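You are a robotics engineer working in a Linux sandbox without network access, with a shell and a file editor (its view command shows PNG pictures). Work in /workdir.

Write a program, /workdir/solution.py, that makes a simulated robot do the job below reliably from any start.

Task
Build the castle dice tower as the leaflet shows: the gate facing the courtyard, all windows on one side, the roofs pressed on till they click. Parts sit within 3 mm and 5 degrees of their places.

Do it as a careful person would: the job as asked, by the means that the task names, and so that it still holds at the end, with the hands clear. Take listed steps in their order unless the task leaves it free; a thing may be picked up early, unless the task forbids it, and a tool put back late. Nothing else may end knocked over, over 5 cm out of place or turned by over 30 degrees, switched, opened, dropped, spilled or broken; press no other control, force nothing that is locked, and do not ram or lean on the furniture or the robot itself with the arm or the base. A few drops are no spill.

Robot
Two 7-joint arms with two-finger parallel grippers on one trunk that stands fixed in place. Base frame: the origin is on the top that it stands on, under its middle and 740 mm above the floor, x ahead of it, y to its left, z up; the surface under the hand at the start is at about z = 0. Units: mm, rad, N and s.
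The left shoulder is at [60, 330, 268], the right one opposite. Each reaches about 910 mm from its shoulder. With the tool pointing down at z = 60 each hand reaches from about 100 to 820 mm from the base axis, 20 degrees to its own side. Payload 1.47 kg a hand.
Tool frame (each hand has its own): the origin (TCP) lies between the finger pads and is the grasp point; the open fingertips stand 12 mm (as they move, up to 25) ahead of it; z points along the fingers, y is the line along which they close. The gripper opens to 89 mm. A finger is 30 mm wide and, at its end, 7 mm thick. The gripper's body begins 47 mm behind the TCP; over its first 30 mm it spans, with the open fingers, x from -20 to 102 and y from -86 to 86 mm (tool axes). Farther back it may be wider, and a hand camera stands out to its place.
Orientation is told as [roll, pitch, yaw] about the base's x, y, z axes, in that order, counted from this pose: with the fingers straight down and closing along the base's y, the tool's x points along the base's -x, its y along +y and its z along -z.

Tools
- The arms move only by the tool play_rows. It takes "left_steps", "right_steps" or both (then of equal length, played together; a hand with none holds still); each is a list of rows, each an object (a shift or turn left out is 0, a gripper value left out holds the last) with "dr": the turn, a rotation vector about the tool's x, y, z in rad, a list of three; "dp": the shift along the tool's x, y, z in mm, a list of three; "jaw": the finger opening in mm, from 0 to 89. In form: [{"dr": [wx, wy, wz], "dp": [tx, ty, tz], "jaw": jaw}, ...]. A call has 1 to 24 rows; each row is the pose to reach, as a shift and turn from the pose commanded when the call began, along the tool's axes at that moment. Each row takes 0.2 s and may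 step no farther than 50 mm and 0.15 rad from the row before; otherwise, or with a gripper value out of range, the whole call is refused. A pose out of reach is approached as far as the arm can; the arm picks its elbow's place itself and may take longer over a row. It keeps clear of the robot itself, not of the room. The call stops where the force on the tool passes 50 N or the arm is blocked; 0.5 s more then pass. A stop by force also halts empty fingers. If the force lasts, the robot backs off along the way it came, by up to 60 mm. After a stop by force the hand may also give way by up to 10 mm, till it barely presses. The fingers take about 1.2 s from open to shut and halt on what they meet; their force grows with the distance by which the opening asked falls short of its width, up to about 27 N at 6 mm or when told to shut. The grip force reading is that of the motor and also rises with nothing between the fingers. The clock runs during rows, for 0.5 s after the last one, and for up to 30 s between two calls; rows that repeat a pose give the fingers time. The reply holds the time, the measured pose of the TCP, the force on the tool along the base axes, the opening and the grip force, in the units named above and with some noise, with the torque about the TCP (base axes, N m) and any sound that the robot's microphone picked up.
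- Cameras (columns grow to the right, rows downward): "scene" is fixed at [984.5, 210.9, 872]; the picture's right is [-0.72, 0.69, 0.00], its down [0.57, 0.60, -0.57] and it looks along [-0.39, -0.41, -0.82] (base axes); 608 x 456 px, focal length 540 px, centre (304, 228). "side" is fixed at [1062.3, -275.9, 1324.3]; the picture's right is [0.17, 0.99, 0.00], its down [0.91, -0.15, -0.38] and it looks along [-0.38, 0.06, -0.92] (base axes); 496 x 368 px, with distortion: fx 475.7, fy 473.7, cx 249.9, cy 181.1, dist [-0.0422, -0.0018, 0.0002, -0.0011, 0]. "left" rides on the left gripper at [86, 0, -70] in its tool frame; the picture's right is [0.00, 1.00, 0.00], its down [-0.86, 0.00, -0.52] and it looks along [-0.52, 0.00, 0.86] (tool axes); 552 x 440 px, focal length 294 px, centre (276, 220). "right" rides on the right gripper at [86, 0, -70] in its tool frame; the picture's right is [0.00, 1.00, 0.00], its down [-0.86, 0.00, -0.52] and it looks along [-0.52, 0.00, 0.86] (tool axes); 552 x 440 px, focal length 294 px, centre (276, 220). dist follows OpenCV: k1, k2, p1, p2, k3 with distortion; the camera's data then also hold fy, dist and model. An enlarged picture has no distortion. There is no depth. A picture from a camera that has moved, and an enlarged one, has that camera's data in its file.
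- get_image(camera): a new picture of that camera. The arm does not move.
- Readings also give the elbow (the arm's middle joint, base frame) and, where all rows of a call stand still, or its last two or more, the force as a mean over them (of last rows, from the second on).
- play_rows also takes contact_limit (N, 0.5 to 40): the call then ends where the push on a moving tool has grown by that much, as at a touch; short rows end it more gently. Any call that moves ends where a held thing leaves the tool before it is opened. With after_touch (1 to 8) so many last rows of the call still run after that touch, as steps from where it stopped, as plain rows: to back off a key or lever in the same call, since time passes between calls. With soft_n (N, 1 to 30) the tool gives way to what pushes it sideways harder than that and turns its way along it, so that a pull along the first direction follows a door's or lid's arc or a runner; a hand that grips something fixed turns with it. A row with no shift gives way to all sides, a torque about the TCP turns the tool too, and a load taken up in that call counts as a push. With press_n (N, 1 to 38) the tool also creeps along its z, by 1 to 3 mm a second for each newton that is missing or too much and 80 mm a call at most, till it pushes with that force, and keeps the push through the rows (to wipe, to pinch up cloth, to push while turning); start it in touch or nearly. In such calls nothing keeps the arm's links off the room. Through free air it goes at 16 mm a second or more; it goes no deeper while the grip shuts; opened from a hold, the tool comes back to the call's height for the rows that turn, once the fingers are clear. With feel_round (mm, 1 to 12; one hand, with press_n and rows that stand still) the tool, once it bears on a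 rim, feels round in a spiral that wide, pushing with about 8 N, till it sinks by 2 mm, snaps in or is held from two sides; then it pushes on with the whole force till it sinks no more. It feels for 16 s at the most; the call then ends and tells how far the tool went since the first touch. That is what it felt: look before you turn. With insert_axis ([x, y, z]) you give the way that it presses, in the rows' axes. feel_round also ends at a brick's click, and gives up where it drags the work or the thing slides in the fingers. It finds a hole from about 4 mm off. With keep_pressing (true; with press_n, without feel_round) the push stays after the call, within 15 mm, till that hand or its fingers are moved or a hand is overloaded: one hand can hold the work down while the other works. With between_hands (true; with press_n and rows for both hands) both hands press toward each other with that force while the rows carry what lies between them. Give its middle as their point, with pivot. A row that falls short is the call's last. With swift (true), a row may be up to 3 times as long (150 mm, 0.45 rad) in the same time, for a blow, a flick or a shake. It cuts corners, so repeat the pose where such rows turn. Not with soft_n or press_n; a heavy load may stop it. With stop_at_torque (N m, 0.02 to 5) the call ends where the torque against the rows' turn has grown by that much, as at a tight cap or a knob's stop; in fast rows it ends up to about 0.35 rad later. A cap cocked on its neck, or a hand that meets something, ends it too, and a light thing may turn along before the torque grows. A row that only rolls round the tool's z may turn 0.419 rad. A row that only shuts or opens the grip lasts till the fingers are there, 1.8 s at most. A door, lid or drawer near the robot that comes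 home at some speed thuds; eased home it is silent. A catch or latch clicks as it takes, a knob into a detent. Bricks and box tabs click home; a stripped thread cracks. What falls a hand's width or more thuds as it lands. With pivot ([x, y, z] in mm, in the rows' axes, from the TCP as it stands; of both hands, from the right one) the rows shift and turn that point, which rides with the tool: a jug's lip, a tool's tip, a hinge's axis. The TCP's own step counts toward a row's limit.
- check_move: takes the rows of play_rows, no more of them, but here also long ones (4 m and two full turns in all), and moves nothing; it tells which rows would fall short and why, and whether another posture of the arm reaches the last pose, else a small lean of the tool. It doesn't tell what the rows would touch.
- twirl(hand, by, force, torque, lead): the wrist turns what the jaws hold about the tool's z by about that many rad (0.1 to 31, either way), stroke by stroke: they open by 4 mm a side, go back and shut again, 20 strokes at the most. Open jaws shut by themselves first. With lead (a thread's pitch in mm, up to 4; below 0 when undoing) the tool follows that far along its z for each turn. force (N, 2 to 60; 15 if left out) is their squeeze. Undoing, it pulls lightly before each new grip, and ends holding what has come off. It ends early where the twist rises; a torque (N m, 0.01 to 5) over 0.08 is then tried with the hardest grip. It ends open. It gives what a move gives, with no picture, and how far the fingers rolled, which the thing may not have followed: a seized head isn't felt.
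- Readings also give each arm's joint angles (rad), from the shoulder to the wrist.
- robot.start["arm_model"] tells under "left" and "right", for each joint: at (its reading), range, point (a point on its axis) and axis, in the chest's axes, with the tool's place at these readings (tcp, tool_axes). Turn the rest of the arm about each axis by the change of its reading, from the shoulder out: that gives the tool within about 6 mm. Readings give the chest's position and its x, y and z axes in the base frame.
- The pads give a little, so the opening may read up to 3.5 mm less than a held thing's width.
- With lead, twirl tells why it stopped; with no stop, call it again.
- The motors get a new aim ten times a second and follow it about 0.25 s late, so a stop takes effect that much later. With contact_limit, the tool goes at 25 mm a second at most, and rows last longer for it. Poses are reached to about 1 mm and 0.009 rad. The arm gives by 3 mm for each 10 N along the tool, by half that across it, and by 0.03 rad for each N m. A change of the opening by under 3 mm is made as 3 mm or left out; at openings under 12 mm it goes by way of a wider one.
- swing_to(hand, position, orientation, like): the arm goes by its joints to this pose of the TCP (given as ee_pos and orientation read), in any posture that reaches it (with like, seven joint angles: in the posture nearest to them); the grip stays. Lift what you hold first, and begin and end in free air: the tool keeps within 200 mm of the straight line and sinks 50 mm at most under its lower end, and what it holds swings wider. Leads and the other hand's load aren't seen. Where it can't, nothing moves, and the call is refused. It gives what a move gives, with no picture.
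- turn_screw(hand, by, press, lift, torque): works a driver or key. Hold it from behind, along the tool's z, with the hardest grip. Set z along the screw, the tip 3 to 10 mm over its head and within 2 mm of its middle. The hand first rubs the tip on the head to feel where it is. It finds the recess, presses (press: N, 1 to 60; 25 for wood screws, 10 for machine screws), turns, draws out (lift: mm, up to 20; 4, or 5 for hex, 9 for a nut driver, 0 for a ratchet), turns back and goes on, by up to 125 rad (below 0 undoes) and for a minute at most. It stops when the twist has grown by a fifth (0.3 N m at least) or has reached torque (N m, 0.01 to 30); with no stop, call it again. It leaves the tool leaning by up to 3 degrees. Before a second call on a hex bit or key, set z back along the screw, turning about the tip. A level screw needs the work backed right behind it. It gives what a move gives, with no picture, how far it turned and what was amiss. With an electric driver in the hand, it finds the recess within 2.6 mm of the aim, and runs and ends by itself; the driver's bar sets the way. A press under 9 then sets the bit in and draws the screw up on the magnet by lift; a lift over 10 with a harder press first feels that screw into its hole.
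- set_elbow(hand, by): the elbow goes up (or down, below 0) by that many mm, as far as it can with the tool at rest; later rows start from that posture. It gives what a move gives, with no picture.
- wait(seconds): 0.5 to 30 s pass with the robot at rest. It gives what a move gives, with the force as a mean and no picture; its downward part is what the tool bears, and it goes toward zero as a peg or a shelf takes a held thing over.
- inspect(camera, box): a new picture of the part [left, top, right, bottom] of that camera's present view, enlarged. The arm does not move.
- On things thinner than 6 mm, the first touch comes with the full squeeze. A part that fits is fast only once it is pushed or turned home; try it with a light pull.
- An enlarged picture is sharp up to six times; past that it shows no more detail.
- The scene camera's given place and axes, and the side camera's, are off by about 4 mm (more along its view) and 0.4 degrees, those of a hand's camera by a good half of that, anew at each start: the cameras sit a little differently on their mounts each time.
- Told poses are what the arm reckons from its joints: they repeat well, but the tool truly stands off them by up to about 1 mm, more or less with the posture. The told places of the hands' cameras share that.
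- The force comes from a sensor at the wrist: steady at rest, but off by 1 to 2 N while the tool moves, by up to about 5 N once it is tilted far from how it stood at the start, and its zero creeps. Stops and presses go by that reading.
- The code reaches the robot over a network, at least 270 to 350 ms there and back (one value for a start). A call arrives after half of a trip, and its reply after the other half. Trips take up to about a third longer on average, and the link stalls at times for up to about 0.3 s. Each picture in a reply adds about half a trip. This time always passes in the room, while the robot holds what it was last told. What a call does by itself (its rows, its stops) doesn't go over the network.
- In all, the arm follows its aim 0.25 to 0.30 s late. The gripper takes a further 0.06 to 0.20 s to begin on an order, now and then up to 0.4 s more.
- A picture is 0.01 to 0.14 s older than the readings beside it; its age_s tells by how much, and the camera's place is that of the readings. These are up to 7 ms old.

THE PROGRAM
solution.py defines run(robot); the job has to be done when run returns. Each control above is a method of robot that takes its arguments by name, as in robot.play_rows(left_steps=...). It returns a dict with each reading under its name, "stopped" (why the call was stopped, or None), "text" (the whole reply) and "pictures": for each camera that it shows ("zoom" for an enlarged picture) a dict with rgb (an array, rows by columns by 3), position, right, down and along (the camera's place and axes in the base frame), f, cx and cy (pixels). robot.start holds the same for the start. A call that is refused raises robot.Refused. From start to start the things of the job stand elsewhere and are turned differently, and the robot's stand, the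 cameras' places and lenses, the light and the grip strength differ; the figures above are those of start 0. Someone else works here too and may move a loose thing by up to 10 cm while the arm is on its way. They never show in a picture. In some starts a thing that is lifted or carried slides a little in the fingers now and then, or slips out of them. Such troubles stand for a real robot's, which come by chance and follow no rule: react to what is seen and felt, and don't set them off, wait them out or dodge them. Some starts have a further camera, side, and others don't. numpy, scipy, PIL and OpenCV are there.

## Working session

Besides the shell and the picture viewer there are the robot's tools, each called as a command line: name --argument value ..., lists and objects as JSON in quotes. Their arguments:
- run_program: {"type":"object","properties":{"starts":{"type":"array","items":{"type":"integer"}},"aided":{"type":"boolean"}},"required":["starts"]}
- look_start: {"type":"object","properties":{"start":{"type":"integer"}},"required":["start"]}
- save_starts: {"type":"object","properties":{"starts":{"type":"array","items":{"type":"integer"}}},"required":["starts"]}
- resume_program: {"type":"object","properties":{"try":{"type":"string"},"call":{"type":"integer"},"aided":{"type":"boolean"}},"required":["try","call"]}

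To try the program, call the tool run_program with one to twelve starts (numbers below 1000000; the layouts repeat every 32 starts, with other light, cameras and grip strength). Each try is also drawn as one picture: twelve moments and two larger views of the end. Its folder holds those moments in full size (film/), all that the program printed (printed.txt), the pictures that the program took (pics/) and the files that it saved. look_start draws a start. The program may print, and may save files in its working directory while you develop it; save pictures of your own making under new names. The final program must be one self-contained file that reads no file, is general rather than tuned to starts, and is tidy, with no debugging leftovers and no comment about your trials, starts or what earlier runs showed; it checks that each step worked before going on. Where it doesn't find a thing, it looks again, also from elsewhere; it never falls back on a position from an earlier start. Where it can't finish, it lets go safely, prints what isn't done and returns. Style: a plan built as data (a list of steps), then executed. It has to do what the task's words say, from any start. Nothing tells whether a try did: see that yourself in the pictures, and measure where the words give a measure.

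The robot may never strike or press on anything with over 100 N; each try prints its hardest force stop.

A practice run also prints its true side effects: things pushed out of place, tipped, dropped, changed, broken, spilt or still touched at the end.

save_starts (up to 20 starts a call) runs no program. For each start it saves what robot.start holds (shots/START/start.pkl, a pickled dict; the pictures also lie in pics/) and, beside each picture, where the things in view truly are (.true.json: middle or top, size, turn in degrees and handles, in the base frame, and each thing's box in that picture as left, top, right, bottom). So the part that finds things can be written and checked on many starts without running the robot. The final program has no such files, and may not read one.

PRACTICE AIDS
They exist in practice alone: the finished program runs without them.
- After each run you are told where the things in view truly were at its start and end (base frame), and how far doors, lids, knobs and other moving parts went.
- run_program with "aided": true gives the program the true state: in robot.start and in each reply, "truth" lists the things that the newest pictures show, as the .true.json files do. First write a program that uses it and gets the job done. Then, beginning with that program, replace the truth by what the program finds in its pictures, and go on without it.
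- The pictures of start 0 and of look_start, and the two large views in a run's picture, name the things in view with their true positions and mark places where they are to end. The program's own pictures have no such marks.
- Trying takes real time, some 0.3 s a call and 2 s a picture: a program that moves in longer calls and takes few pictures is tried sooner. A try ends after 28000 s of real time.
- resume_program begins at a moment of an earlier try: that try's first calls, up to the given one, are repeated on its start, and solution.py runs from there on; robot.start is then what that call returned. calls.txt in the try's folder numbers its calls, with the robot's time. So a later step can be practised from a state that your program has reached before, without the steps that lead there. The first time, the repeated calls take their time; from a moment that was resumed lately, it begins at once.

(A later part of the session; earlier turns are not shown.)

View /workdir/runs/023_start49/film.png

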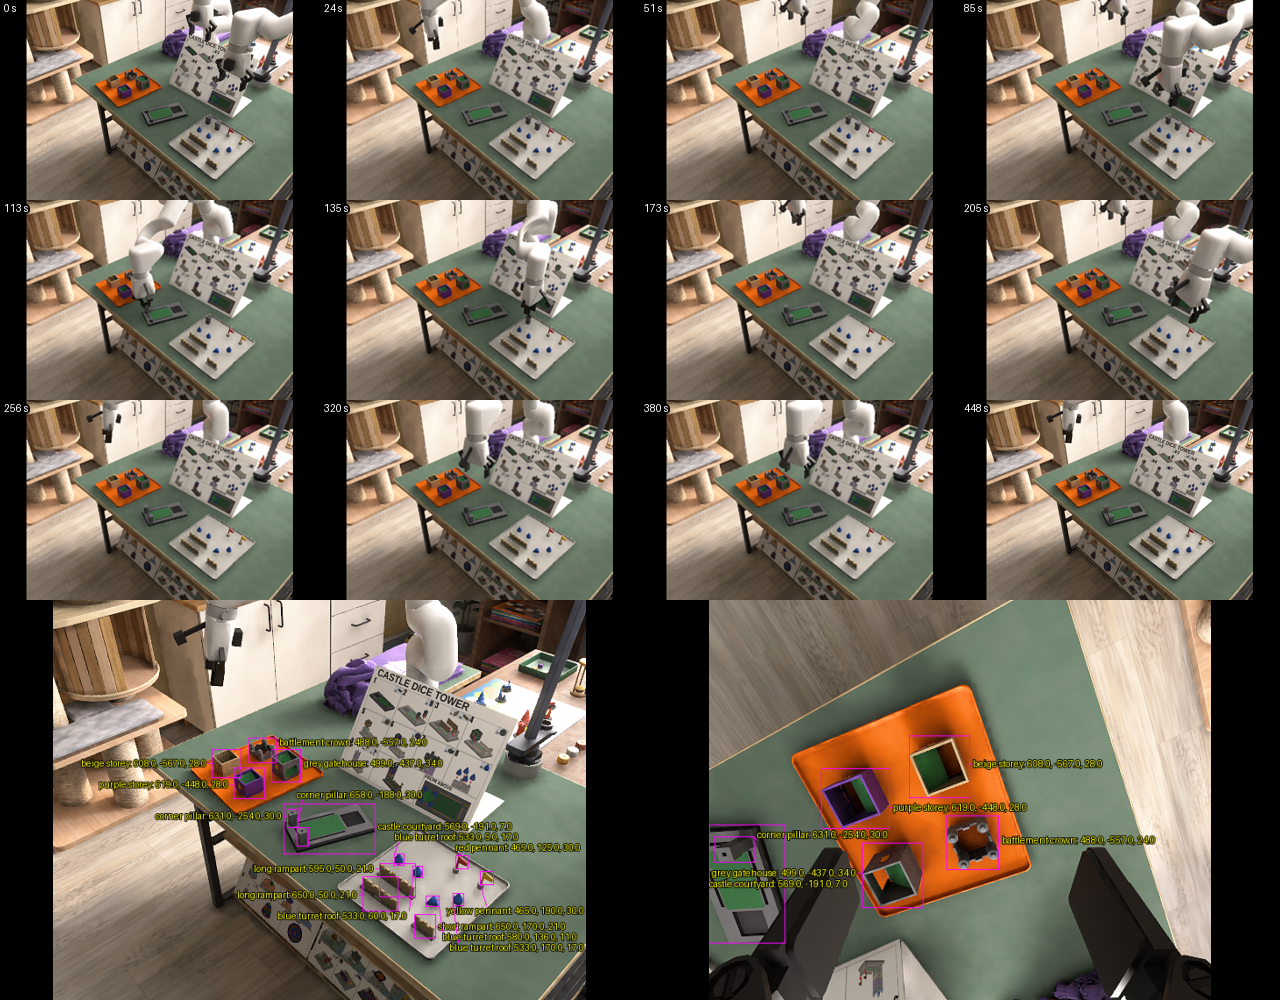

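```bash
cd /workdir && ls -la runs/023_start49 | head -20; ls runs/023_start49/pics | tail -5; tail -120 runs/023_start49/calls.txt | cut -c1-150; free -m
```

```text
total 1744
drwxr-xr-x  4 agent agent    4096 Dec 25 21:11 .
drwxr-xr-x 44 agent agent    4096 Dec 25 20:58 ..
-rw-r--r--  1 agent agent    3708 Jan  1  1970 calls.txt
drwxr-xr-x  2 agent agent    4096 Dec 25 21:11 film
-rw-r--r--  1 agent agent 1651411 Jan  1  1970 film.png
drwxr-xr-x  2 agent agent    4096 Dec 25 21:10 pics
-rw-r--r--  1 agent agent     282 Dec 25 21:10 printed.txt
-rw-r--r--  1 agent agent  102933 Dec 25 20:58 solution.py
225_zoom.png
226_zoom.json
226_zoom.png
230_zoom.json
230_zoom.png
73 172.9 s swing_to
74 176.7 s swing_to
75 178.0 s wait
76 178.4 s inspect
77 180.1 s play_rows
78 183.7 s play_rows
79 185.3 s play_rows
80 186.8 s play_rows
81 190.6 s swing_to
82 193.6 s swing_to
83 196.2 s play_rows
84 197.5 s wait
85 197.9 s inspect
86 198.6 s inspect
87 200.9 s swing_to
88 203.0 s swing_to
89 205.3 s play_rows
90 206.6 s wait
91 206.9 s inspect
92 211.6 s inspect
93 215.2 s inspect
94 218.0 s inspect
95 223.4 s swing_to
96 226.3 s swing_to
97 227.6 s wait
98 228.0 s inspect
99 230.0 s inspect
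100 232.6 s inspect
101 235.6 s inspect
102 240.7 s swing_to
103 242.0 s wait
104 242.4 s inspect
105 246.8 s inspect
106 250.2 s swing_to
107 251.6 s wait
108 252.0 s inspect
109 252.7 s inspect
110 254.8 s swing_to
111 256.2 s wait
112 256.6 s inspect
113 262.2 s inspect
114 265.6 s inspect
115 269.0 s inspect
116 273.9 s swing_to
117 275.2 s wait
118 275.6 s inspect
119 277.6 s inspect
120 280.6 s inspect
121 283.7 s inspect
122 288.5 s swing_to
123 289.9 s wait
124 290.2 s inspect
125 297.1 s swing_to
126 298.4 s wait
127 298.8 s inspect
128 299.5 s inspect
129 300.1 s inspect
130 302.2 s swing_to
131 303.5 s wait
132 303.8 s inspect
133 304.5 s inspect
134 310.0 s inspect
135 313.3 s inspect
136 319.0 s swing_to
137 320.4 s wait
138 320.7 s inspect
139 322.7 s inspect
140 326.1 s inspect
141 329.3 s inspect
142 334.0 s swing_to
143 335.3 s wait
144 335.6 s inspect
145 339.9 s inspect
146 344.3 s swing_to
147 345.6 s wait
148 346.0 s inspect
149 346.7 s inspect
150 349.6 s swing_to
151 351.0 s wait
152 351.3 s inspect
153 356.9 s inspect
154 360.1 s inspect
155 363.4 s inspect
156 369.1 s swing_to
157 370.4 s wait
158 370.8 s inspect
159 373.1 s inspect
160 376.4 s inspect
161 380.3 s inspect
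162 385.2 s swing_to
163 386.6 s wait
164 386.9 s inspect
165 394.2 s swing_to
166 395.5 s wait
167 395.9 s inspect
168 396.6 s inspect
169 399.6 s swing_to
170 400.9 s wait
171 401.3 s inspect
172 401.9 s inspect
173 407.8 s inspect
174 411.3 s inspect
175 416.8 s swing_to
176 418.1 s wait
177 418.5 s inspect
178 420.5 s inspect
179 423.4 s inspect
180 426.6 s inspect
181 431.1 s swing_to
182 432.4 s wait
183 432.8 s inspect
184 436.8 s inspect
185 440.7 s swing_to
186 442.1 s wait
187 442.4 s inspect
188 443.1 s inspect
189 443.7 s inspect
190 445.9 s swing_to
191 447.2 s wait
192 447.6 s inspect
               total        used        free      shared  buff/cache   available
Mem:            3984         358        3446          13         403        3626
Swap:              0           0           0
```

```bash
cd /workdir && ls runs/023_start49/pics/*.png | tr '\n' ' ' | sed 's/runs\/023_start49\/pics\///g'; sed -n 60,80p runs/023_start49/calls.txt; cat > dev/pics.py <<'E'
import sys,glob,cv2,numpy as np
run=sys.argv[1]; ims=[]
for n in sys.argv[2:]:
    f=glob.glob(f'/workdir/runs/{run}/pics/{int(n):03d}_*.png')[0]; im=cv2.resize(cv2.imread(f),(552,440)); cv2.putText(im,n,(5,20),0,.7,(255,0,255),2); ims.append(im)
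while len(ims)%3: ims.append(ims[0]*0)
cv2.imwrite('/workdir/tmp/a.png',np.vstack([np.hstack(ims[i:i+3]) for i in range(0,len(ims),3)]))
E
```

```text
000_left.png 000_right.png 000_scene.png 000_side.png 005_scene.png 009_zoom.png 010_right.png 014_zoom.png 015_zoom.png 016_zoom.png 018_zoom.png 019_zoom.png 025_zoom.png 026_zoom.png 028_zoom.png 029_zoom.png 031_zoom.png 032_zoom.png 033_zoom.png 035_zoom.png 036_zoom.png 037_zoom.png 044_zoom.png 054_zoom.png 067_zoom.png 070_zoom.png 079_zoom.png 091_zoom.png 097_zoom.png 108_zoom.png 109_zoom.png 115_zoom.png 116_zoom.png 117_zoom.png 118_zoom.png 123_zoom.png 124_zoom.png 126_zoom.png 127_zoom.png 130_zoom.png 132_zoom.png 135_zoom.png 136_zoom.png 140_zoom.png 141_zoom.png 142_zoom.png 143_zoom.png 147_zoom.png 148_zoom.png 149_zoom.png 150_zoom.png 154_zoom.png 157_zoom.png 158_zoom.png 159_zoom.png 162_zoom.png 164_zoom.png 165_zoom.png 166_zoom.png 170_zoom.png 171_zoom.png 172_zoom.png 173_zoom.png 176_zoom.png 177_zoom.png 181_zoom.png 182_zoom.png 185_zoom.png 186_zoom.png 187_zoom.png 189_zoom.png 192_zoom.png 193_zoom.png 194_zoom.png 195_zoom.png 199_zoom.png 202_zoom.png 203_zoom.png 207_zoom.png 208_zoom.png 209_zoom.png 210_zoom.png 213_zoom.png 214_zoom.png 215_zoom.png 217_zoom.png 220_zoom.png 221_zoom.png 224_zoom.png 225_zoom.png 226_zoom.png 230_zoom.png 60 145.8 s wait
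61 146.2 s inspect
62 150.3 s play_rows
63 152.2 s play_rows
64 155.0 s play_rows
65 157.1 s play_rows
66 159.1 s play_rows
67 162.0 s play_rows
68 164.2 s play_rows
69 165.9 s play_rows
70 167.2 s wait
71 167.6 s inspect
72 170.4 s play_rows
73 172.9 s swing_to
74 176.7 s swing_to
75 178.0 s wait
76 178.4 s inspect
77 180.1 s play_rows
78 183.7 s play_rows
79 185.3 s play_rows
80 186.8 s play_rows
```

```bash
cd /workdir && python dev/pics.py 023_start49 97 108 109 115 116 117 118 123 124
```

```text
(no output)
```

View /workdir/tmp/a.png

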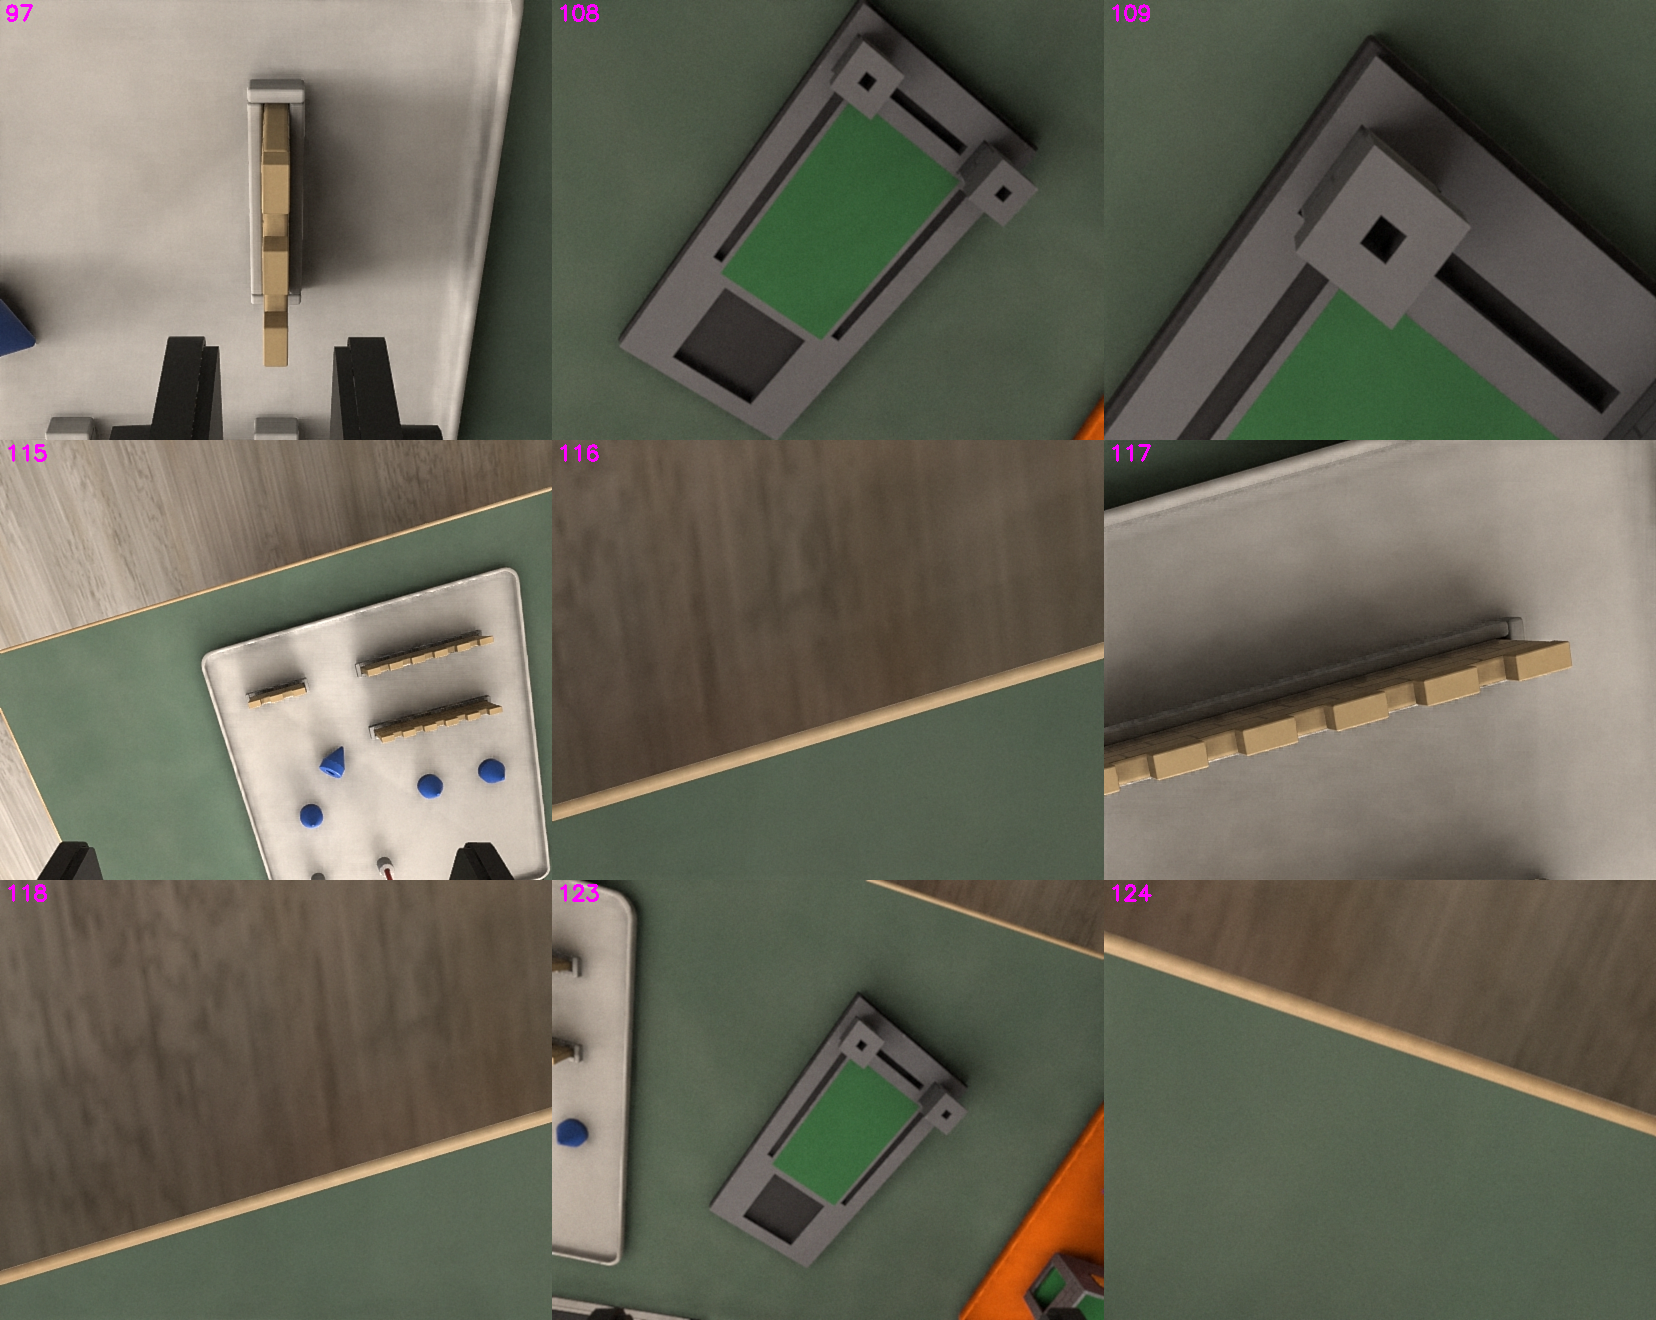

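```bash
cd /workdir && awk '/== long rampart/{f=1} f' runs/023_start33/dev.txt | cut -c1-200 | head -150
```

```text
== long rampart  right c0.0 tilt 0>0 w4.5 from [343.81 218.22   3.67] h-49.5 l0.0 to [502.01 -36.74   7.67] h-109.4 l0.1 (0s)
    #94 t219 r swing move<travel n1  p[344.  218.1 101.2] F[ 0.1 -0.1  0.2] o11.9  
    #96 look 25 sight
      sight long rampart q0.79 d[ 0.99 -0.41  0.2 ] r[-0.02 -0.03 -0.3 ]
      search long rampart 1s 0.89@313,170 0.88@324,157 0.17@349,192 0.16@348,184 0.17@299,123L 0.15@335,191L
      seen long rampart [343.49 219.24   3.87] h130.2 l0.1
    #97 t223 r play_ take<fetch n3  p[342.9 218.9  86.3] F[-0.1  0.   0.3] o16.1  
    #98 t227 r play_ take<fetch n12 {'contact_limit': 5} p[343.6 219.4  46.1] F[-0.1 -0.1  0.4] o16.1  
    #99 t228 r play_ jaw<take n1  p[343.6 219.4  46.2] F[0.  0.  0.4] o4.9  
    #100 t230 r play_ fetch<attempt n4  p[343.7 219.2 101.1] F[-0.1 -0.2 -0.1] o4.9  
    #101 t232 r swing move<travel n1  p[502.  -37.3 135.3] F[ 0.3  0.4 -0.3] o4.9  
    #102 t233 r play_ move<travel n3  p[502.2 -36.8 104.9] F[ 0.   0.  -0.2] o4.9  
    #104 look 26 mouth_seen
      measure_load long rampart q0.63 d[-0.56 -0.43 -0.02] r[-0.72  0.26 -0.23]
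      wide q0.51 d[ 1.21 -0.38 -1.43] r[-0.53 -0.61 -0.12]
      holds d[-0.56 -0.43 -0.02] r[-0.72  0.26 -0.23] in tool [ 0.42 -0.43 42.35]
      follow courtyard q0.99 d[-0.25 -0.18 -0.21] r[0.   0.   0.08]
    #105 t238 r play_ dip_in<build_in n8 {'contact_limit': 4.0} p[500.6 -36.4  76.2] F[-0.2 -0.1 -0.1] o4.9  
         rel d[ 0.8   1.12 20.48] r[ 3.77 -1.67  0.09]
    #106 t240 r play_ aim<dip_in n5 {'contact_limit': 4.0} p[500.4 -37.6  62.7] F[-0.2  0.1 -0.2] o4.9  
         rel d[2.06 1.72 7.01] r[ 4.29 -1.73  0.04]
    #107 t243 r play_ dip_in<build_in n18 {'contact_limit': 2.0} p[500.7 -37.6  57.4] F[-0.5 -0.5  1. ] o4.9  stopped in row 8 (right hand): the force on the tool changed by as much as was asked; the 
         rel d[1.97 2.01 1.71] r[ 4.29 -1.73  0.04]
    #108 t245 r play_ dip_in<build_in n6 {'press_n': 3} p[500.3 -36.6  57.4] F[ 0.4 -1.   3. ] o4.9  
         rel d[1.08 1.39 1.72] r[ 4.4  -1.62  0.04]
    #109 t247 r play_ dip_in<build_in n6 {'press_n': 3} p[499.5 -34.5  54.7] F[-2.2 -0.1  3.1] o4.9  
         rel d[-0.38 -0.31 -1.  ] r[ 4.06 -1.96  0.11]
    #110 t249 r play_ dip_in<build_in n6 {'press_n': 3} p[499.5 -34.2  54.7] F[-1.  -0.3  2.8] o4.9  
         rel d[-0.62 -0.33 -0.99] r[ 4.17 -2.02  0.05]
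    #111 t251 r play_ dip_in<build_in n6 {'press_n': 3} p[499.3 -33.4  54.9] F[ 0.5 -1.6  2.8] o4.9  
         rel d[-1.31 -0.66 -0.79] r[ 4.34 -2.02 -0.06]
   in long rampart attempt 0 False d[-1.31 -0.66 -0.79] r[ 4.34 -2.02 -0.06]
    #112 t254 r play_ build_in<fetch n8  p[498.9 -33.5  98.8] F[ 0.   0.1 -0.3] o4.9  
    #114 look 27 mouth_seen
      measure_load long rampart q0.67 d[-0.05 -0.15 -0.  ] r[-0.04 -0.05  0.23]
      wide q0.57 d[-0.07 -0.14  0.02] r[-0.02 -0.04  0.22]
      holds d[-0.05 -0.15 -0.  ] r[-0.04 -0.05  0.23] in tool [ 0.47 -0.58 42.35]
      follow courtyard q0.99 d[-0.25 -0.05  0.04] r[-0.   -0.   -0.03]
    #115 t258 r play_ dip_in<build_in n7 {'contact_limit': 4.0} p[503.  -37.9  76.1] F[-0.2 -0.2 -0.3] o4.9  
         rel d[-1.46 -2.1  20.38] r[-4.05  1.77  0.5 ]
    #116 t260 r play_ aim<dip_in n5 {'contact_limit': 4.0} p[503.4 -37.5  62.6] F[ 0.  -0.4 -0.2] o4.9  
         rel d[-1.51 -1.44  6.84] r[-3.53  1.15 -0.04]
    #117 t262 r play_ dip_in<build_in n18 {'contact_limit': 2.0} p[504.  -37.3  57.8] F[0.3 0.1 0.7] o4.9  stopped in row 8 (right hand): the force on the tool changed by as much as was asked; the 
         rel d[-1.88 -0.93  2.04] r[-3.53  1.15 -0.04]
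    #118 t265 r play_ dip_in<build_in n6 {'press_n': 3} p[504.5 -37.5  57.6] F[-0.7  1.   3. ] o5.2  
         rel d[-1.74 -0.39  1.84] r[-3.53  0.99 -0.16]
    #119 t267 r play_ dip_in<build_in n6 {'press_n': 3} p[505.1 -39.2  57.4] F[-0.1  1.1  3.6] o5.2  
         rel d[-0.33  0.74  1.64] r[-3.53  0.99 -0.16]
    #120 t269 r play_ dip_in<build_in n6 {'press_n': 3} p[505.5 -40.5  57.4] F[-0.6  1.   2.9] o5.2  
         rel d[0.76 1.46 1.65] r[-3.65  0.99 -0.16]
    #121 t271 r play_ dip_in<build_in n6 {'press_n': 3} p[506.  -41.5  57.4] F[-0.7  0.9  2.8] o5.2  
         rel d[1.54 2.26 1.65] r[-3.65  0.99 -0.16]
   in long rampart attempt 1 False d[1.54 2.26 1.65] r[-3.65  0.99 -0.16]
      holds d[ 0.21  0.   -0.28] r[ 0. -0. -0.] in tool [ 0.26 -0.58 42.64]
    #122 t273 r play_ build_in<fetch n8  p[506.3 -42.4 101.2] F[-0.1 -0.2 -0.1] o4.9  
    #124 look 28 mouth_seen
      measure_load long rampart q0.61 d[ 0.29  0.23 -0.03] r[ 0.35 -0.18 -0.12]
      wide q0.53 d[-2.11 -0.62  1.83] r[-0.85  0.79  0.16]
      holds d[ 0.29  0.23 -0.03] r[ 0.35 -0.18 -0.12] in tool [-0.03 -0.35 42.67]
      follow courtyard q0.99 d[-0.3   0.06  0.14] r[-0. -0. -0.]
    #125 t278 r play_ dip_in<build_in n8 {'contact_limit': 4.0} p[500.2 -37.5  75.9] F[0.2 0.1 0. ] o4.9  
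         rel d[ 1.07  1.32 19.7 ] r[ 4.26 -0.84 -0.26]
    #126 t280 r play_ aim<dip_in n5 {'contact_limit': 4.0} p[500.6 -37.6  63.4] F[-0.1  0.2  0. ] o4.9  
         rel d[1.58 1.8  7.22] r[ 4.32 -1.56  0.28]
    #127 t283 r play_ dip_in<build_in n18 {'contact_limit': 2.0} p[501.  -38.5  57.4] F[-0.3 -0.4  0.7] o4.9  stopped in row 9 (right hand): the force on the tool changed by as much as was asked; the 
         rel d[2.31 2.01 1.19] r[ 3.69 -1.56  0.27]
    #128 t285 r play_ dip_in<build_in n6 {'press_n': 3} p[500.6 -36.5  57.1] F[ 0.4 -1.1  2.7] o4.9  
         rel d[0.48 1.1  0.89] r[ 3.86 -1.45  0.15]
    #129 t287 r play_ dip_in<build_in n6 {'press_n': 3} p[499.4 -35.   55.3] F[-0.6 -0.4  2.4] o4.9  
         rel d[-0.41 -0.53 -0.91] r[ 3.86 -1.62  0.16]
    #130 t289 r play_ dip_in<build_in n6 {'press_n': 3} p[499.1 -34.9  55.3] F[ 2.  -0.4  2.7] o4.9  
         rel d[-0.45 -0.67 -0.9 ] r[ 4.09 -1.57  0.16]
    #131 t291 r play_ dip_in<build_in n6 {'press_n': 3} p[499.1 -34.6  55.2] F[ 2.7 -1.6  3. ] o4.9  
         rel d[-0.69 -0.69 -1.  ] r[ 4.2  -1.63  0.11]
   in long rampart attempt 2 False d[-0.69 -0.69 -1.  ] r[ 4.2  -1.63  0.11]
    #132 t294 r play_ build_in<fetch n8  p[497.3 -32.9  99.2] F[ 0.   0.4 -0.1] o4.9  
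    #134 look 29 mouth_seen
      measure_load long rampart q0.66 d[-0.09 -0.08  0.01] r[-0.06  0.    0.14]
      wide q0.56 d[-2.03 -0.41  1.5 ] r[-0.58  0.84  0.16]
      holds d[-0.09 -0.08  0.01] r[-0.06  0.    0.14] in tool [ 0.06 -0.43 42.66]
      follow courtyard q0.99 d[ 0.18  0.27 -0.13] r[0.   0.   0.12]
    #135 t298 r play_ dip_in<build_in n7 {'contact_limit': 4.0} p[504.3 -37.9  75.7] F[-0.1  0.1  0. ] o4.9  
         rel d[-1.77 -0.96 19.71] r[-4.55  1.9   0.03]
    #136 t300 r play_ aim<dip_in n5 {'contact_limit': 4.0} p[503.3 -37.5  62.2] F[ 0.  -0.2  0. ] o4.9  
         rel d[-1.41 -1.55  6.16] r[-3.92  1.38  0.  ]
    #137 t303 r play_ dip_in<build_in n17 {'contact_limit': 2.0} p[504.  -37.1  58. ] F[-0.1 -0.1  0.8] o4.9  stopped in row 8 (right hand): the force on the tool changed by as much as was asked; the 
         rel d[-1.93 -1.01  1.95] r[-3.93  1.26 -0.  ]
    #138 t305 r play_ dip_in<build_in n6 {'press_n': 3} p[504.4 -38.3  57.9] F[0.2 1.2 2.7] o4.9  
         rel d[-0.88 -0.24  1.86] r[-3.93  1.21 -0.  ]
    #139 t307 r play_ dip_in<build_in n6 {'press_n': 3} p[504.7 -39.8  57.8] F[-0.4  0.9  3. ] o4.9  
         rel d[0.43 0.45 1.77] r[-4.04  1.21 -0.12]
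    #140 t309 r play_ dip_in<build_in n6 {'press_n': 3} p[505.2 -41.   57.5] F[-0.3  1.1  3. ] o5.2  
         rel d[1.48 1.32 1.47] r[-4.04  1.1  -0.12]
    #141 t311 r play_ dip_in<build_in n6 {'press_n': 3} p[505.7 -42.3  57.6] F[-0.5  1.2  3.2] o5.2  
         rel d[2.55 2.22 1.57] r[-4.04  1.1  -0.12]
   in long rampart attempt 3 False d[2.55 2.22 1.57] r[-4.04  1.1  -0.12]
      holds d[ 0.07 -0.   -0.09] r[-0. -0. -0.] in tool [-0.01 -0.43 42.75]
    #142 t314 r play_ build_in<fetch n8  p[506.3 -42.7 101.9] F[ 0.   0.1 -0.2] o4.9  
fetch: the long rampart does not go into its place
    #143 t315 r play_ move<travel n3  p[506.1 -41.9 132.1] F[-0.1 -0.1 -0.1] o4.9  
    #144 t318 r swing move<travel n1  p[344.6 218.7 101.9] F[0.3 0.3 0. ] o4.9  
    #146 look 30 set_down
      measure_load long rampart q0.72 d[ 0.12  0.02 -0.02] r[-0.22 -0.15 -0.3 ]
      wide q0.62 d[ 0.24  0.02 -0.13] r[-0.22 -0.22 -0.3 ]
      holds d[ 0.12  0.02 -0.02] r[-0.22 -0.15 -0.3 ] in tool [-0.12 -0.41 42.77]
    #147 t324 r play_ aim<set_down n11 {'contact_limit': 4.0} p[342.7 220.1  62.1] F[ 0.  -0.3 -0.2] o4.9  
    #148 t325 r play_ aim<set_down n3 {'contact_limit': 4.0} p[343.1 218.7  61.5] F[ 0.1 -0.2  0.1] o4.9  
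    #149 t327 r play_ aim<set_down n3 {'contact_limit': 4.0} p[344.2 219.6  61.6] F[ 0.  -0.3  0. ] o4.9  
    #150 t330 r play_ set_down<let_go n23 {'contact_limit': 2} p[343.  219.5  51.9] F[-0.4 -0.3  0.7] o4.9  stopped in row 14 (right hand): the force on the tool changed by as much as was asked; the
    #151 t332 r play_ jaw<release n1  p[343.1 219.5  51.9] F[ 0.1 -0.3  0.3] o11.9  
    #152 t334 r play_ release<set_down n4  p[343.4 219.5 106.8] F[-0.3  0.   0.1] o11.9  
    #153 t336 r swing move<travel n1  p[507.3 -10.4 285.4] F[ 0.  -0.2  0. ] o11.9  
    #154 t338 r play_ jaw<hover_over n1  p[507.6  -9.9 284.9] F[ 0.1 -0.1  0. ] o88.5  
    #156 look 31 check
      follow courtyard q0.98 d[ 0.35 -0.5   0.47] r[-0.   -0.   -0.07]
      is_gone pillar q0.80 d[0.16 0.05 0.32] r[-0.04  0.1   0.45]
      is_gone short rampart q0.89 d[ 0.33  0.05 -0.19] r[0.01 0.01 0.15]
      is_gone pillar q0.82 d[ 0.38 -0.08  0.49] r[ 0.01  0.01 -0.29]
   snapshot 156
== long rampart  right c0.0 tilt 0>0 w4.5 from [343.49 219.24   3.87] h-49.8 l0.1 to [434.33 -13.3    8.07] h-109.3 l0.1 (0s)
    #157 t343 r play_ jaw<approach n1  p[507.5  -9.9 284.7] F[ 0.1 -0.1 -0.1] o16.4  
    #158 t345 r swing move<travel n1  p[343.4 219.9 101.8] F[ 0.2 -0.1  0.1] o16.4  
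    #160 look 32 sight
      sight long rampart q0.80 d[-0.37 -0.3  -0.01] r[ 0.03  0.01 -0.2 ]
      search long rampart 1s 0.88@324,157 0.85@313,170 0.30@322,184 0.21@358,211L 0.16@298,124L 0.11@343,183
      seen long rampart [343.02 219.33   3.86] h-50.0 l0.1
    #161 t350 r play_ take<fetch n3  p[342.8 218.7  86.2] F[-0.2 -0.2  0.4] o16.4  
    #162 t353 r play_ take<fetch n12 {'contact_limit': 5} p[343.  218.3  46.7] F[-0.3 -0.3  0.1] o16.4  
    #163 t355 r play_ jaw<take n1  p[343.1 218.4  46.7] F[ 0.  -0.1  0.1] o4.9  
    #164 t356 r play_ fetch<attempt n4  p[343.3 218.3 101.6] F[0.  0.1 0.1] o4.9  
    #165 t358 r swing move<travel n1  p[433.4 -14.4 135.4] F[ 0.   0.1 -0.1] o4.9  
    #166 t360 r play_ move<travel n3  p[435.2 -13.1 106.4] F[-0.1 -0.2 -0.1] o4.9  
    #168 look 33 mouth_seen
      measure_load long rampart q0.69 d[ 0.17 -0.06 -0.02] r[ 0.19 -0.   -0.2 ]
      wide q0.53 d[ 2.46 -0.08 -1.82] r[ 0.07 -0.95 -0.23]
      holds d[ 0.17 -0.06 -0.02] r[ 0.19 -0.   -0.2 ] in tool [ 0.68 -0.06 42.86]
      follow courtyard q0.99 d[ 0.01  0.41 -0.16] r[0.   0.   0.09]
    #169 t365 r play_ dip_in<build_in n9 {'contact_limit': 4.0} p[431.7 -13.3  77.1] F[ 0.1 -0.1 -0.2] o4.9  
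         rel d[ 1.69  1.39 20.48] r[ 4.82 -2.04  0.02]
    #170 t367 r play_ aim<dip_in n5 {'contact_limit': 4.0} p[432.6 -14.7  64.1] F[-0.1  0.1  0. ] o4.9  
         rel d[1.88 1.9  7.41] r[ 3.74 -0.89  0.07]
    #171 t369 r play_ dip_in<build_in n18 {'contact_limit': 2.0} p[432.8 -13.9  57.4] F[ 0.  -0.2  0.8] o4.9  stopped in row 9 (right hand): the force on the tool changed by as much as was asked; the 
         rel d[1.07 1.83 0.71] r[ 3.74 -0.89  0.07]
    #172 t371 r play_ dip_in<build_in n6 {'press_n': 3} p[432.6 -12.2  57.3] F[ 0.7 -0.9  3. ] o4.9  
         rel d[-0.17  1.17  0.62] r[ 3.85 -1.29 -0.03]
    #173 t374 r play_ dip_in<build_in n6 {'press_n': 3} p[431.6 -10.7  55.3] F[-0.5 -0.6  4.1] o4.9  
         rel d[-0.91 -0.35 -1.39] r[ 3.74 -1.75  0.1 ]
    #174 t376 r play_ dip_in<build_in n6 {'press_n': 3} p[431.4 -10.5  55.4] F[ 1.3 -0.8  2.7] o4.9  
         rel d[-1.12 -0.47 -1.28] r[ 3.91 -1.64 -0.01]
    #175 t378 r play_ dip_in<build_in n6 {'press_n': 3} p[431.4  -9.9  55.4] F[ 2.5 -2.3  2.9] o4.9  
```

```bash
cd /workdir && python dev/big.py 023_start33 26; grep -h "measure_load long" runs/023_start*/dev.txt | cut -c1-100 | awk '{print $4}' | tr '\n' ' '; grep -c . runs/023_start33/dev.txt; grep "   in " runs/023_start*/dev.txt | grep -v "attempt 0 True" | cut -c1-150
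```

```text
q0.63 q0.67 q0.61 q0.66 q0.72 q0.69 q0.65 q0.64 q0.68 q0.73 q0.68 q0.61 q0.57 q0.69 q0.73 q0.79 q0.61 q0.81 q0.67 q0.57 q0.78 q0.71 q0.75 q0.67 q0.80 q0.80 q0.76 q0.49 q0.73 q0.79 q0.69 q0.67 924
runs/023_start33/dev.txt:   in long rampart attempt 0 False d[-1.31 -0.66 -0.79] r[ 4.34 -2.02 -0.06]
runs/023_start33/dev.txt:   in long rampart attempt 1 False d[1.54 2.26 1.65] r[-3.65  0.99 -0.16]
runs/023_start33/dev.txt:   in long rampart attempt 2 False d[-0.69 -0.69 -1.  ] r[ 4.2  -1.63  0.11]
runs/023_start33/dev.txt:   in long rampart attempt 3 False d[2.55 2.22 1.57] r[-4.04  1.1  -0.12]
runs/023_start33/dev.txt:   in long rampart attempt 0 False d[-1.64 -0.59 -1.28] r[ 4.02 -1.7  -0.07]
runs/023_start33/dev.txt:   in long rampart attempt 1 False d[2.4  1.95 1.51] r[-4.17  1.31 -0.02]
runs/023_start33/dev.txt:   in long rampart attempt 2 False d[-1.25  0.49 -1.73] r[ 4.42 -2.13 -0.24]
runs/023_start33/dev.txt:   in long rampart attempt 3 False d[1.7  1.75 1.51] r[-4.12  1.28  0.06]
runs/023_start33/dev.txt:   in long rampart attempt 0 False d[ 1.12  0.58 37.49] r[ 2.28 -0.73  0.16]
runs/023_start33/dev.txt:   in long rampart attempt 1 False d[-0.35 -1.63 38.24] r[-2.19  0.63  0.15]
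runs/023_start33/dev.txt:   in long rampart attempt 2 False d[ 1.46  1.03 36.77] r[ 3.01 -1.11  0.12]
runs/023_start33/dev.txt:   in long rampart attempt 3 False d[ 0.49 -1.79 37.61] r[-2.94  0.   -0.06]
runs/023_start33/dev.txt:   in roof attempt 0 False d[ 0.36 -0.42 -0.67] r[-0.   -0.19 -0.09]
runs/023_start33/dev.txt:   in roof attempt 1 True d[ 0.21 -0.74 -4.11] r[-0.   -0.16 -0.11]
runs/023_start36/dev.txt:   in roof attempt 0 False d[0.77 0.63 0.88] r[ 0.03 -0.51 -0.16]
runs/023_start36/dev.txt:   in roof attempt 1 True d[ 0.23 -0.17 -3.93] r[ 0.09 -0.2  -0.56]
runs/023_start36/dev.txt:   in yellow pennant attempt 0 False d[ 0.15  0.71 -2.51] r[-0.4  -0.05 -0.21]
runs/023_start36/dev.txt:   in yellow pennant attempt 1 True d[ -0.22   0.55 -15.26] r[-0.09 -0.18 -0.18]
runs/023_start46/dev.txt:   in short rampart attempt 0 False d[-0.65  0.73  0.91] r[-4.04  2.12  0.06]
runs/023_start46/dev.txt:   in short rampart attempt 1 False d[-0.53  0.05 -0.57] r[ 4.52 -2.83  0.22]
runs/023_start46/dev.txt:   in short rampart attempt 2 False d[-0.61  0.83  1.18] r[-4.03  2.53  0.08]
runs/023_start46/dev.txt:   in short rampart attempt 3 False d[ 2.51  2.4  38.73] r[-1.7   0.84  0.39]
runs/023_start46/dev.txt:   in roof attempt 0 False d[ 0.37 -0.55 -1.14] r[ 0.02 -0.    0.18]
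runs/023_start46/dev.txt:   in roof attempt 1 True d[ 1.09 -0.41 -4.94] r[ 0.26  0.53 -0.26]
runs/023_start51/dev.txt:   in roof attempt 0 False d[-0.09  0.54 -0.18] r[-0.1   0.23 -0.05]
runs/023_start51/dev.txt:   in roof attempt 1 False d[-0.27  0.48 -0.56] r[ 0.2  -0.03 -0.13]
runs/023_start51/dev.txt:   in roof attempt 2 False d[1.17 0.57 0.74] r[-0.01  0.42 -0.11]
runs/023_start51/dev.txt:   in roof attempt 3 True d[-0.45  0.78 -4.09] r[ 0.22  0.18 -0.13]
runs/023_start51/dev.txt:   in roof attempt 0 False d[-0.06 -0.44 -0.52] r[-0.16 -0.3  -0.13]
runs/023_start51/dev.txt:   in roof attempt 1 False d[-0.57 -0.59 -0.73] r[ 0.28  0.07 -0.3 ]
runs/023_start51/dev.txt:   in roof attempt 2 False d[ 0.35 -0.03 -0.83] r[ 0.25 -0.35  0.23]
runs/023_start51/dev.txt:   in roof attempt 3 True d[-0.99 -0.52 -4.11] r[-0.17 -0.29 -0.02]
runs/023_start51/dev.txt:   in red pennant attempt 0 False d[0.15 0.32 0.46] r[-0.77  0.17 -0.05]
runs/023_start51/dev.txt:   in red pennant attempt 1 False d[0.2  0.57 0.26] r[ 0.14  0.24 -0.11]
runs/023_start51/dev.txt:   in red pennant attempt 2 False d[1.02 0.26 0.17] r[0.51 0.5  0.14]
runs/023_start51/dev.txt:   in red pennant attempt 3 False d[-0.93  0.62  0.06] r[ 0.39 -0.36 -0.17]
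runs/023_start51/dev.txt:   in red pennant attempt 4 False d[0.58 1.12 0.07] r[ 0.05 -0.35 -0.15]
runs/023_start51/dev.txt:   in red pennant attempt 5 True d[ -0.16  -0.46 -13.8 ] r[ 0.14  0.12 -0.17]
runs/023_start60/dev.txt:   in short rampart attempt 0 False d[2.15 2.22 1.19] r[-4.31  1.96  0.2 ]
runs/023_start60/dev.txt:   in short rampart attempt 1 False d[ 2.87  2.6  37.51] r[-0.68  0.43  0.1 ]
runs/023_start60/dev.txt:   in short rampart attempt 2 False d[2.33 1.99 1.11] r[-4.38  2.34  0.07]
runs/023_start60/dev.txt:   in short rampart attempt 3 False d[ 1.57  1.99 37.62] r[-2.01  0.81  0.34]
runs/023_start60/dev.txt:   in roof attempt 0 False d[-0.15  0.13  0.11] r[ 0.01 -0.1  -0.04]
runs/023_start60/dev.txt:   in roof attempt 1 False d[0.51 0.45 1.23] r[ 0.34 -0.31 -0.16]
runs/023_start60/dev.txt:   in roof attempt 2 False d[1.76 0.23 0.64] r[ 0.45 -0.33  0.1 ]
runs/023_start60/dev.txt:   in roof attempt 3 True d[-0.84  0.59 -4.2 ] r[-0.16 -0.49 -0.74]
runs/023_start60/dev.txt:   in roof attempt 0 False d[ 0.21  0.46 -0.66] r[-0.04  0.4   0.25]
runs/023_start60/dev.txt:   in roof attempt 1 True d[ 0.37 -0.   -3.79] r[0.04 0.06 0.38]
runs/023_start60/dev.txt:   in roof attempt 0 False d[-0.22 -0.96 -0.59] r[-0.03  0.08 -0.01]
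runs/023_start60/dev.txt:   in roof attempt 1 True d[-0.59 -0.35 -4.4 ] r[ 0.66 -0.4   0.32]
runs/023_start62/dev.txt:   in roof attempt 0 False d[ 0.24  0.9  -0.24] r[ 0.14  0.55 -0.22]
runs/023_start62/dev.txt:   in roof attempt 1 False d[ 0.21  0.81 -0.49] r[-0.    0.46 -0.09]
runs/023_start62/dev.txt:   in roof attempt 2 False d[1.31 0.22 0.72] r[-0.06 -0.36 -0.17]
runs/023_start62/dev.txt:   in roof attempt 3 True d[-0.24  0.99 -4.7 ] r[ 0.28  0.53 -0.15]
runs/023_start62/dev.txt:   in roof attempt 0 False d[-0.25 -0.58 -0.36] r[ 0.06  0.12 -0.04]
runs/023_start62/dev.txt:   in roof attempt 1 True d[ 0.33 -0.07 -3.73] r[-0.06 -0.15 -0.13]
```

View /workdir/tmp/a.png

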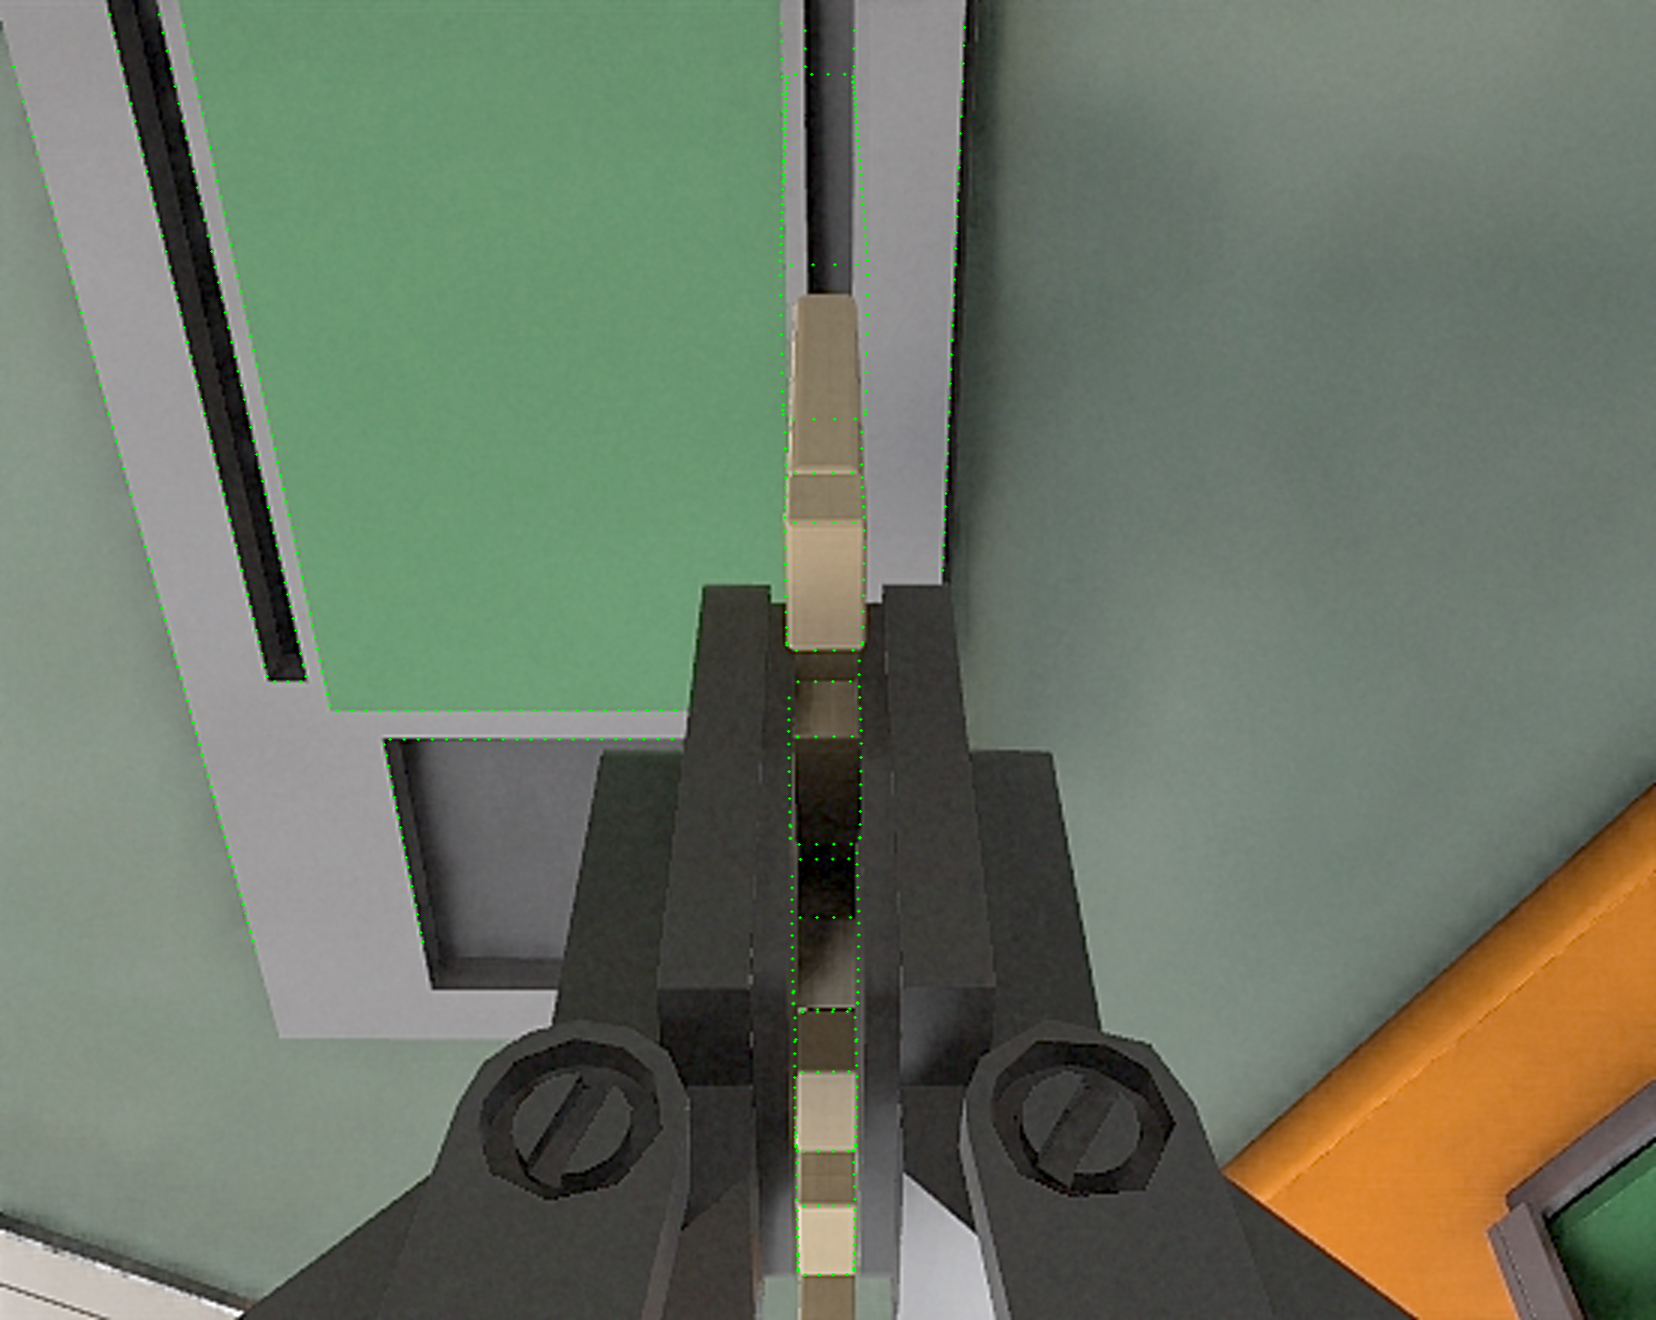

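```bash
cd /workdir && sed -n '/^def search/,/^def storey_turn/p' src/c_vision.py; cat dev/views.py dev/load.py; cat runs/023_start49/pics/115_zoom.json
```

```text
def search(view, shape, rest, ground, others, count):
    """Finds things of this shape that lie as `rest` does, at any place and heading; best first.

    `ground` gives the level that things stand on at a point.
    """
    rest = shape.stood(shifted(rest, -apply(rest, shape.middle)), 0)
    height = apply(rest, shape.middle)[2]
    step = np.clip(shape.radius / 14, 2, 8)
    turns = shape.turns if abs(rest[2, 2]) > 0.99 else 1
    spread = norm(apply(rest, shape.corners)[:, :2], axis=1).max()
    yaws = np.linspace(0, 2 * np.pi / max(turns, 1), int(np.pi * spread / step / turns) + 1 if turns else 1, False)
    poses = [frame(yaw=yaw) @ rest for yaw in yaws]
    scale = view.scale(view.on_level(view.size / 2, height))
    density = cv2.blur(view.colour(shape.colour), (int(1.2 * shape.radius * scale) + 1,) * 2)
    edges = view.edge_map(int(step * scale) | 1)
    corners = view.on_level(list(product(*zip((0, 0), view.size))), height)[:, :2]
    low, high = np.maximum(corners.min(0), (0, -900)), np.minimum(corners.max(0), 900)
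    offsets = step * np.array(list(product(np.arange(-9.5, 10), np.arange(-9.5, 10), (0,))))
    hits = []
    for x, y in product(*[np.arange(a + 10 * step, b + 10 * step, 20 * step) for a, b in zip(low, high)]):
        tile = np.array([x, y, ground(np.array([x, y, 0]))])
        middles = tile + offsets + height * UP
        presence = ramp(view.lookup(density, view.project(middles)), 0.03, 0.15)
        keep = presence > 0
        keep[keep] = unhidden(middles[keep], view.eye, others)
        if not keep.any():
            continue
        for pose in poses:
            pose = shifted(pose, tile)
            points, directions = (rows @ pose[:3, :3].T for rows in shape.sketch(apply(inv(pose), view.eye)))
            points += pose[:3, 3]
            along = view.project(points + 0.1 * directions) - view.project(points)
            bins = np.round(np.arctan2(along[:, 0], -along[:, 1]) * 8 / np.pi).astype(int) % 8
            scores = view.lookup(edges, view.project(points + offsets[keep, None]), bins).mean(1) * presence[keep]
            hits.append((scores.max(), shifted(pose, offsets[keep][scores.argmax()])))
    picked = []
    for score, pose in sorted(hits, key=lambda hit: -hit[0]):
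        if len(picked) == count or score < 0.25:
            break
        if all(apart(pose, other) > 3 * step or angle_between(pose, other) > 7 * step / spread for other in picked):
            picked.append(pose)
    found = []
    for pose in picked:
        middle = apply(pose, shape.middle)
        pose = shifted(pose, view.on_level(view.project(middle), ground(middle) + height) - middle)
        found.append(lock_on(view, shape, pose, 1.5 * step, others))
    return sorted(found, key=lambda result: -result.quality)


def storey_turn(view, shape, pose, others, expected):
import pickle,cv2,numpy as np
def view_of(M,e):
    return M.View(dict(f=e['f'],cx=e['cx'],cy=e['cy'],rgb=cv2.imdecode(e['png'],1)),e['pose'],e['mat'])
KIND={'courtyard':'courtyard','gatehouse':'gatehouse','beige':'beige storey','purple':'purple storey','crown':'crown','long':'long rampart','short':'short rampart','pillar':'pillar','red':'red pennant','yellow':'yellow pennant','roof':'roof'}
def kind_of(t): return [v for k,v in KIND.items() if k in t['name'].split()][0]
def true_pose(M,t):
    k=kind_of(t); sh=M.SHAPES[k]; yaw=np.radians(t['yaw'])
    if k=='short rampart': yaw+=np.pi/2
    rot=M.frame(yaw=yaw)
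    if t['tilt']>20: rot=M.frame(yaw=yaw)@M.frame(pitch=np.radians(t['tilt']))
    return M.shifted(rot,np.array(t['centre'])-M.apply(rot,sh.middle))
import glob,pickle,json,sys,time
G={}
def load(parts=None):
    src=''.join(open(f).read() for f in sorted(glob.glob('/workdir/src/*.py')) if parts is None or f.split('/')[-1][0] in parts)
    open('/workdir/tmp/_all.py','w').write(src)
    sys.path.insert(0,'/workdir/tmp')
    import importlib; return importlib.import_module('_all')
def truth(s):
    T=[]
    for f in glob.glob(f'/workdir/shots/{s%32}/pics/*.true.json'):
        for t in json.load(open(f))['things']:
            if not any(u['name']==t['name'] and u['centre']==t['centre'] for u in T): T.append(t)
    return T
def start(s): return pickle.load(open(f'/workdir/shots/{s}/start.pkl','rb'))
def draw(view,items,im=None,gamma=.8):
    import cv2,numpy as np
    if im is None: im=(255*(view.rgb[...,::-1]/255.)**gamma).astype('u1').copy()
    for it in items:
        shape,pose=it[:2]; others=it[2] if len(it)>2 else ()
        _,px,_=view.edge_points(shape,pose,others)
        for u in px: cv2.circle(im,tuple(np.round(u*16).astype(int)),13,(0,255,0) if len(it)<4 else it[3],-1,cv2.LINE_AA,4)
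    return im
def sheet(ims,n,out,size=None):
    import cv2,numpy as np
    size=size or ims[0].shape[1::-1]
    ims=[cv2.resize(i,size,interpolation=cv2.INTER_AREA) for i in ims]
    while len(ims)%n: ims.append(ims[0]*0)
    cv2.imwrite(out,np.vstack([np.hstack(ims[i:i+n]) for i in range(0,len(ims),n)]))
{"position": [699.2, 156.8, 379.6], "right": [-0.267, -0.9637, -0.0016], "down": [-0.9225, 0.2552, 0.2894], "along": [-0.2785, 0.0788, -0.9572], "f": 438.7, "cx": 277.5, "cy": 320.7, "age_s": 0.046}
```

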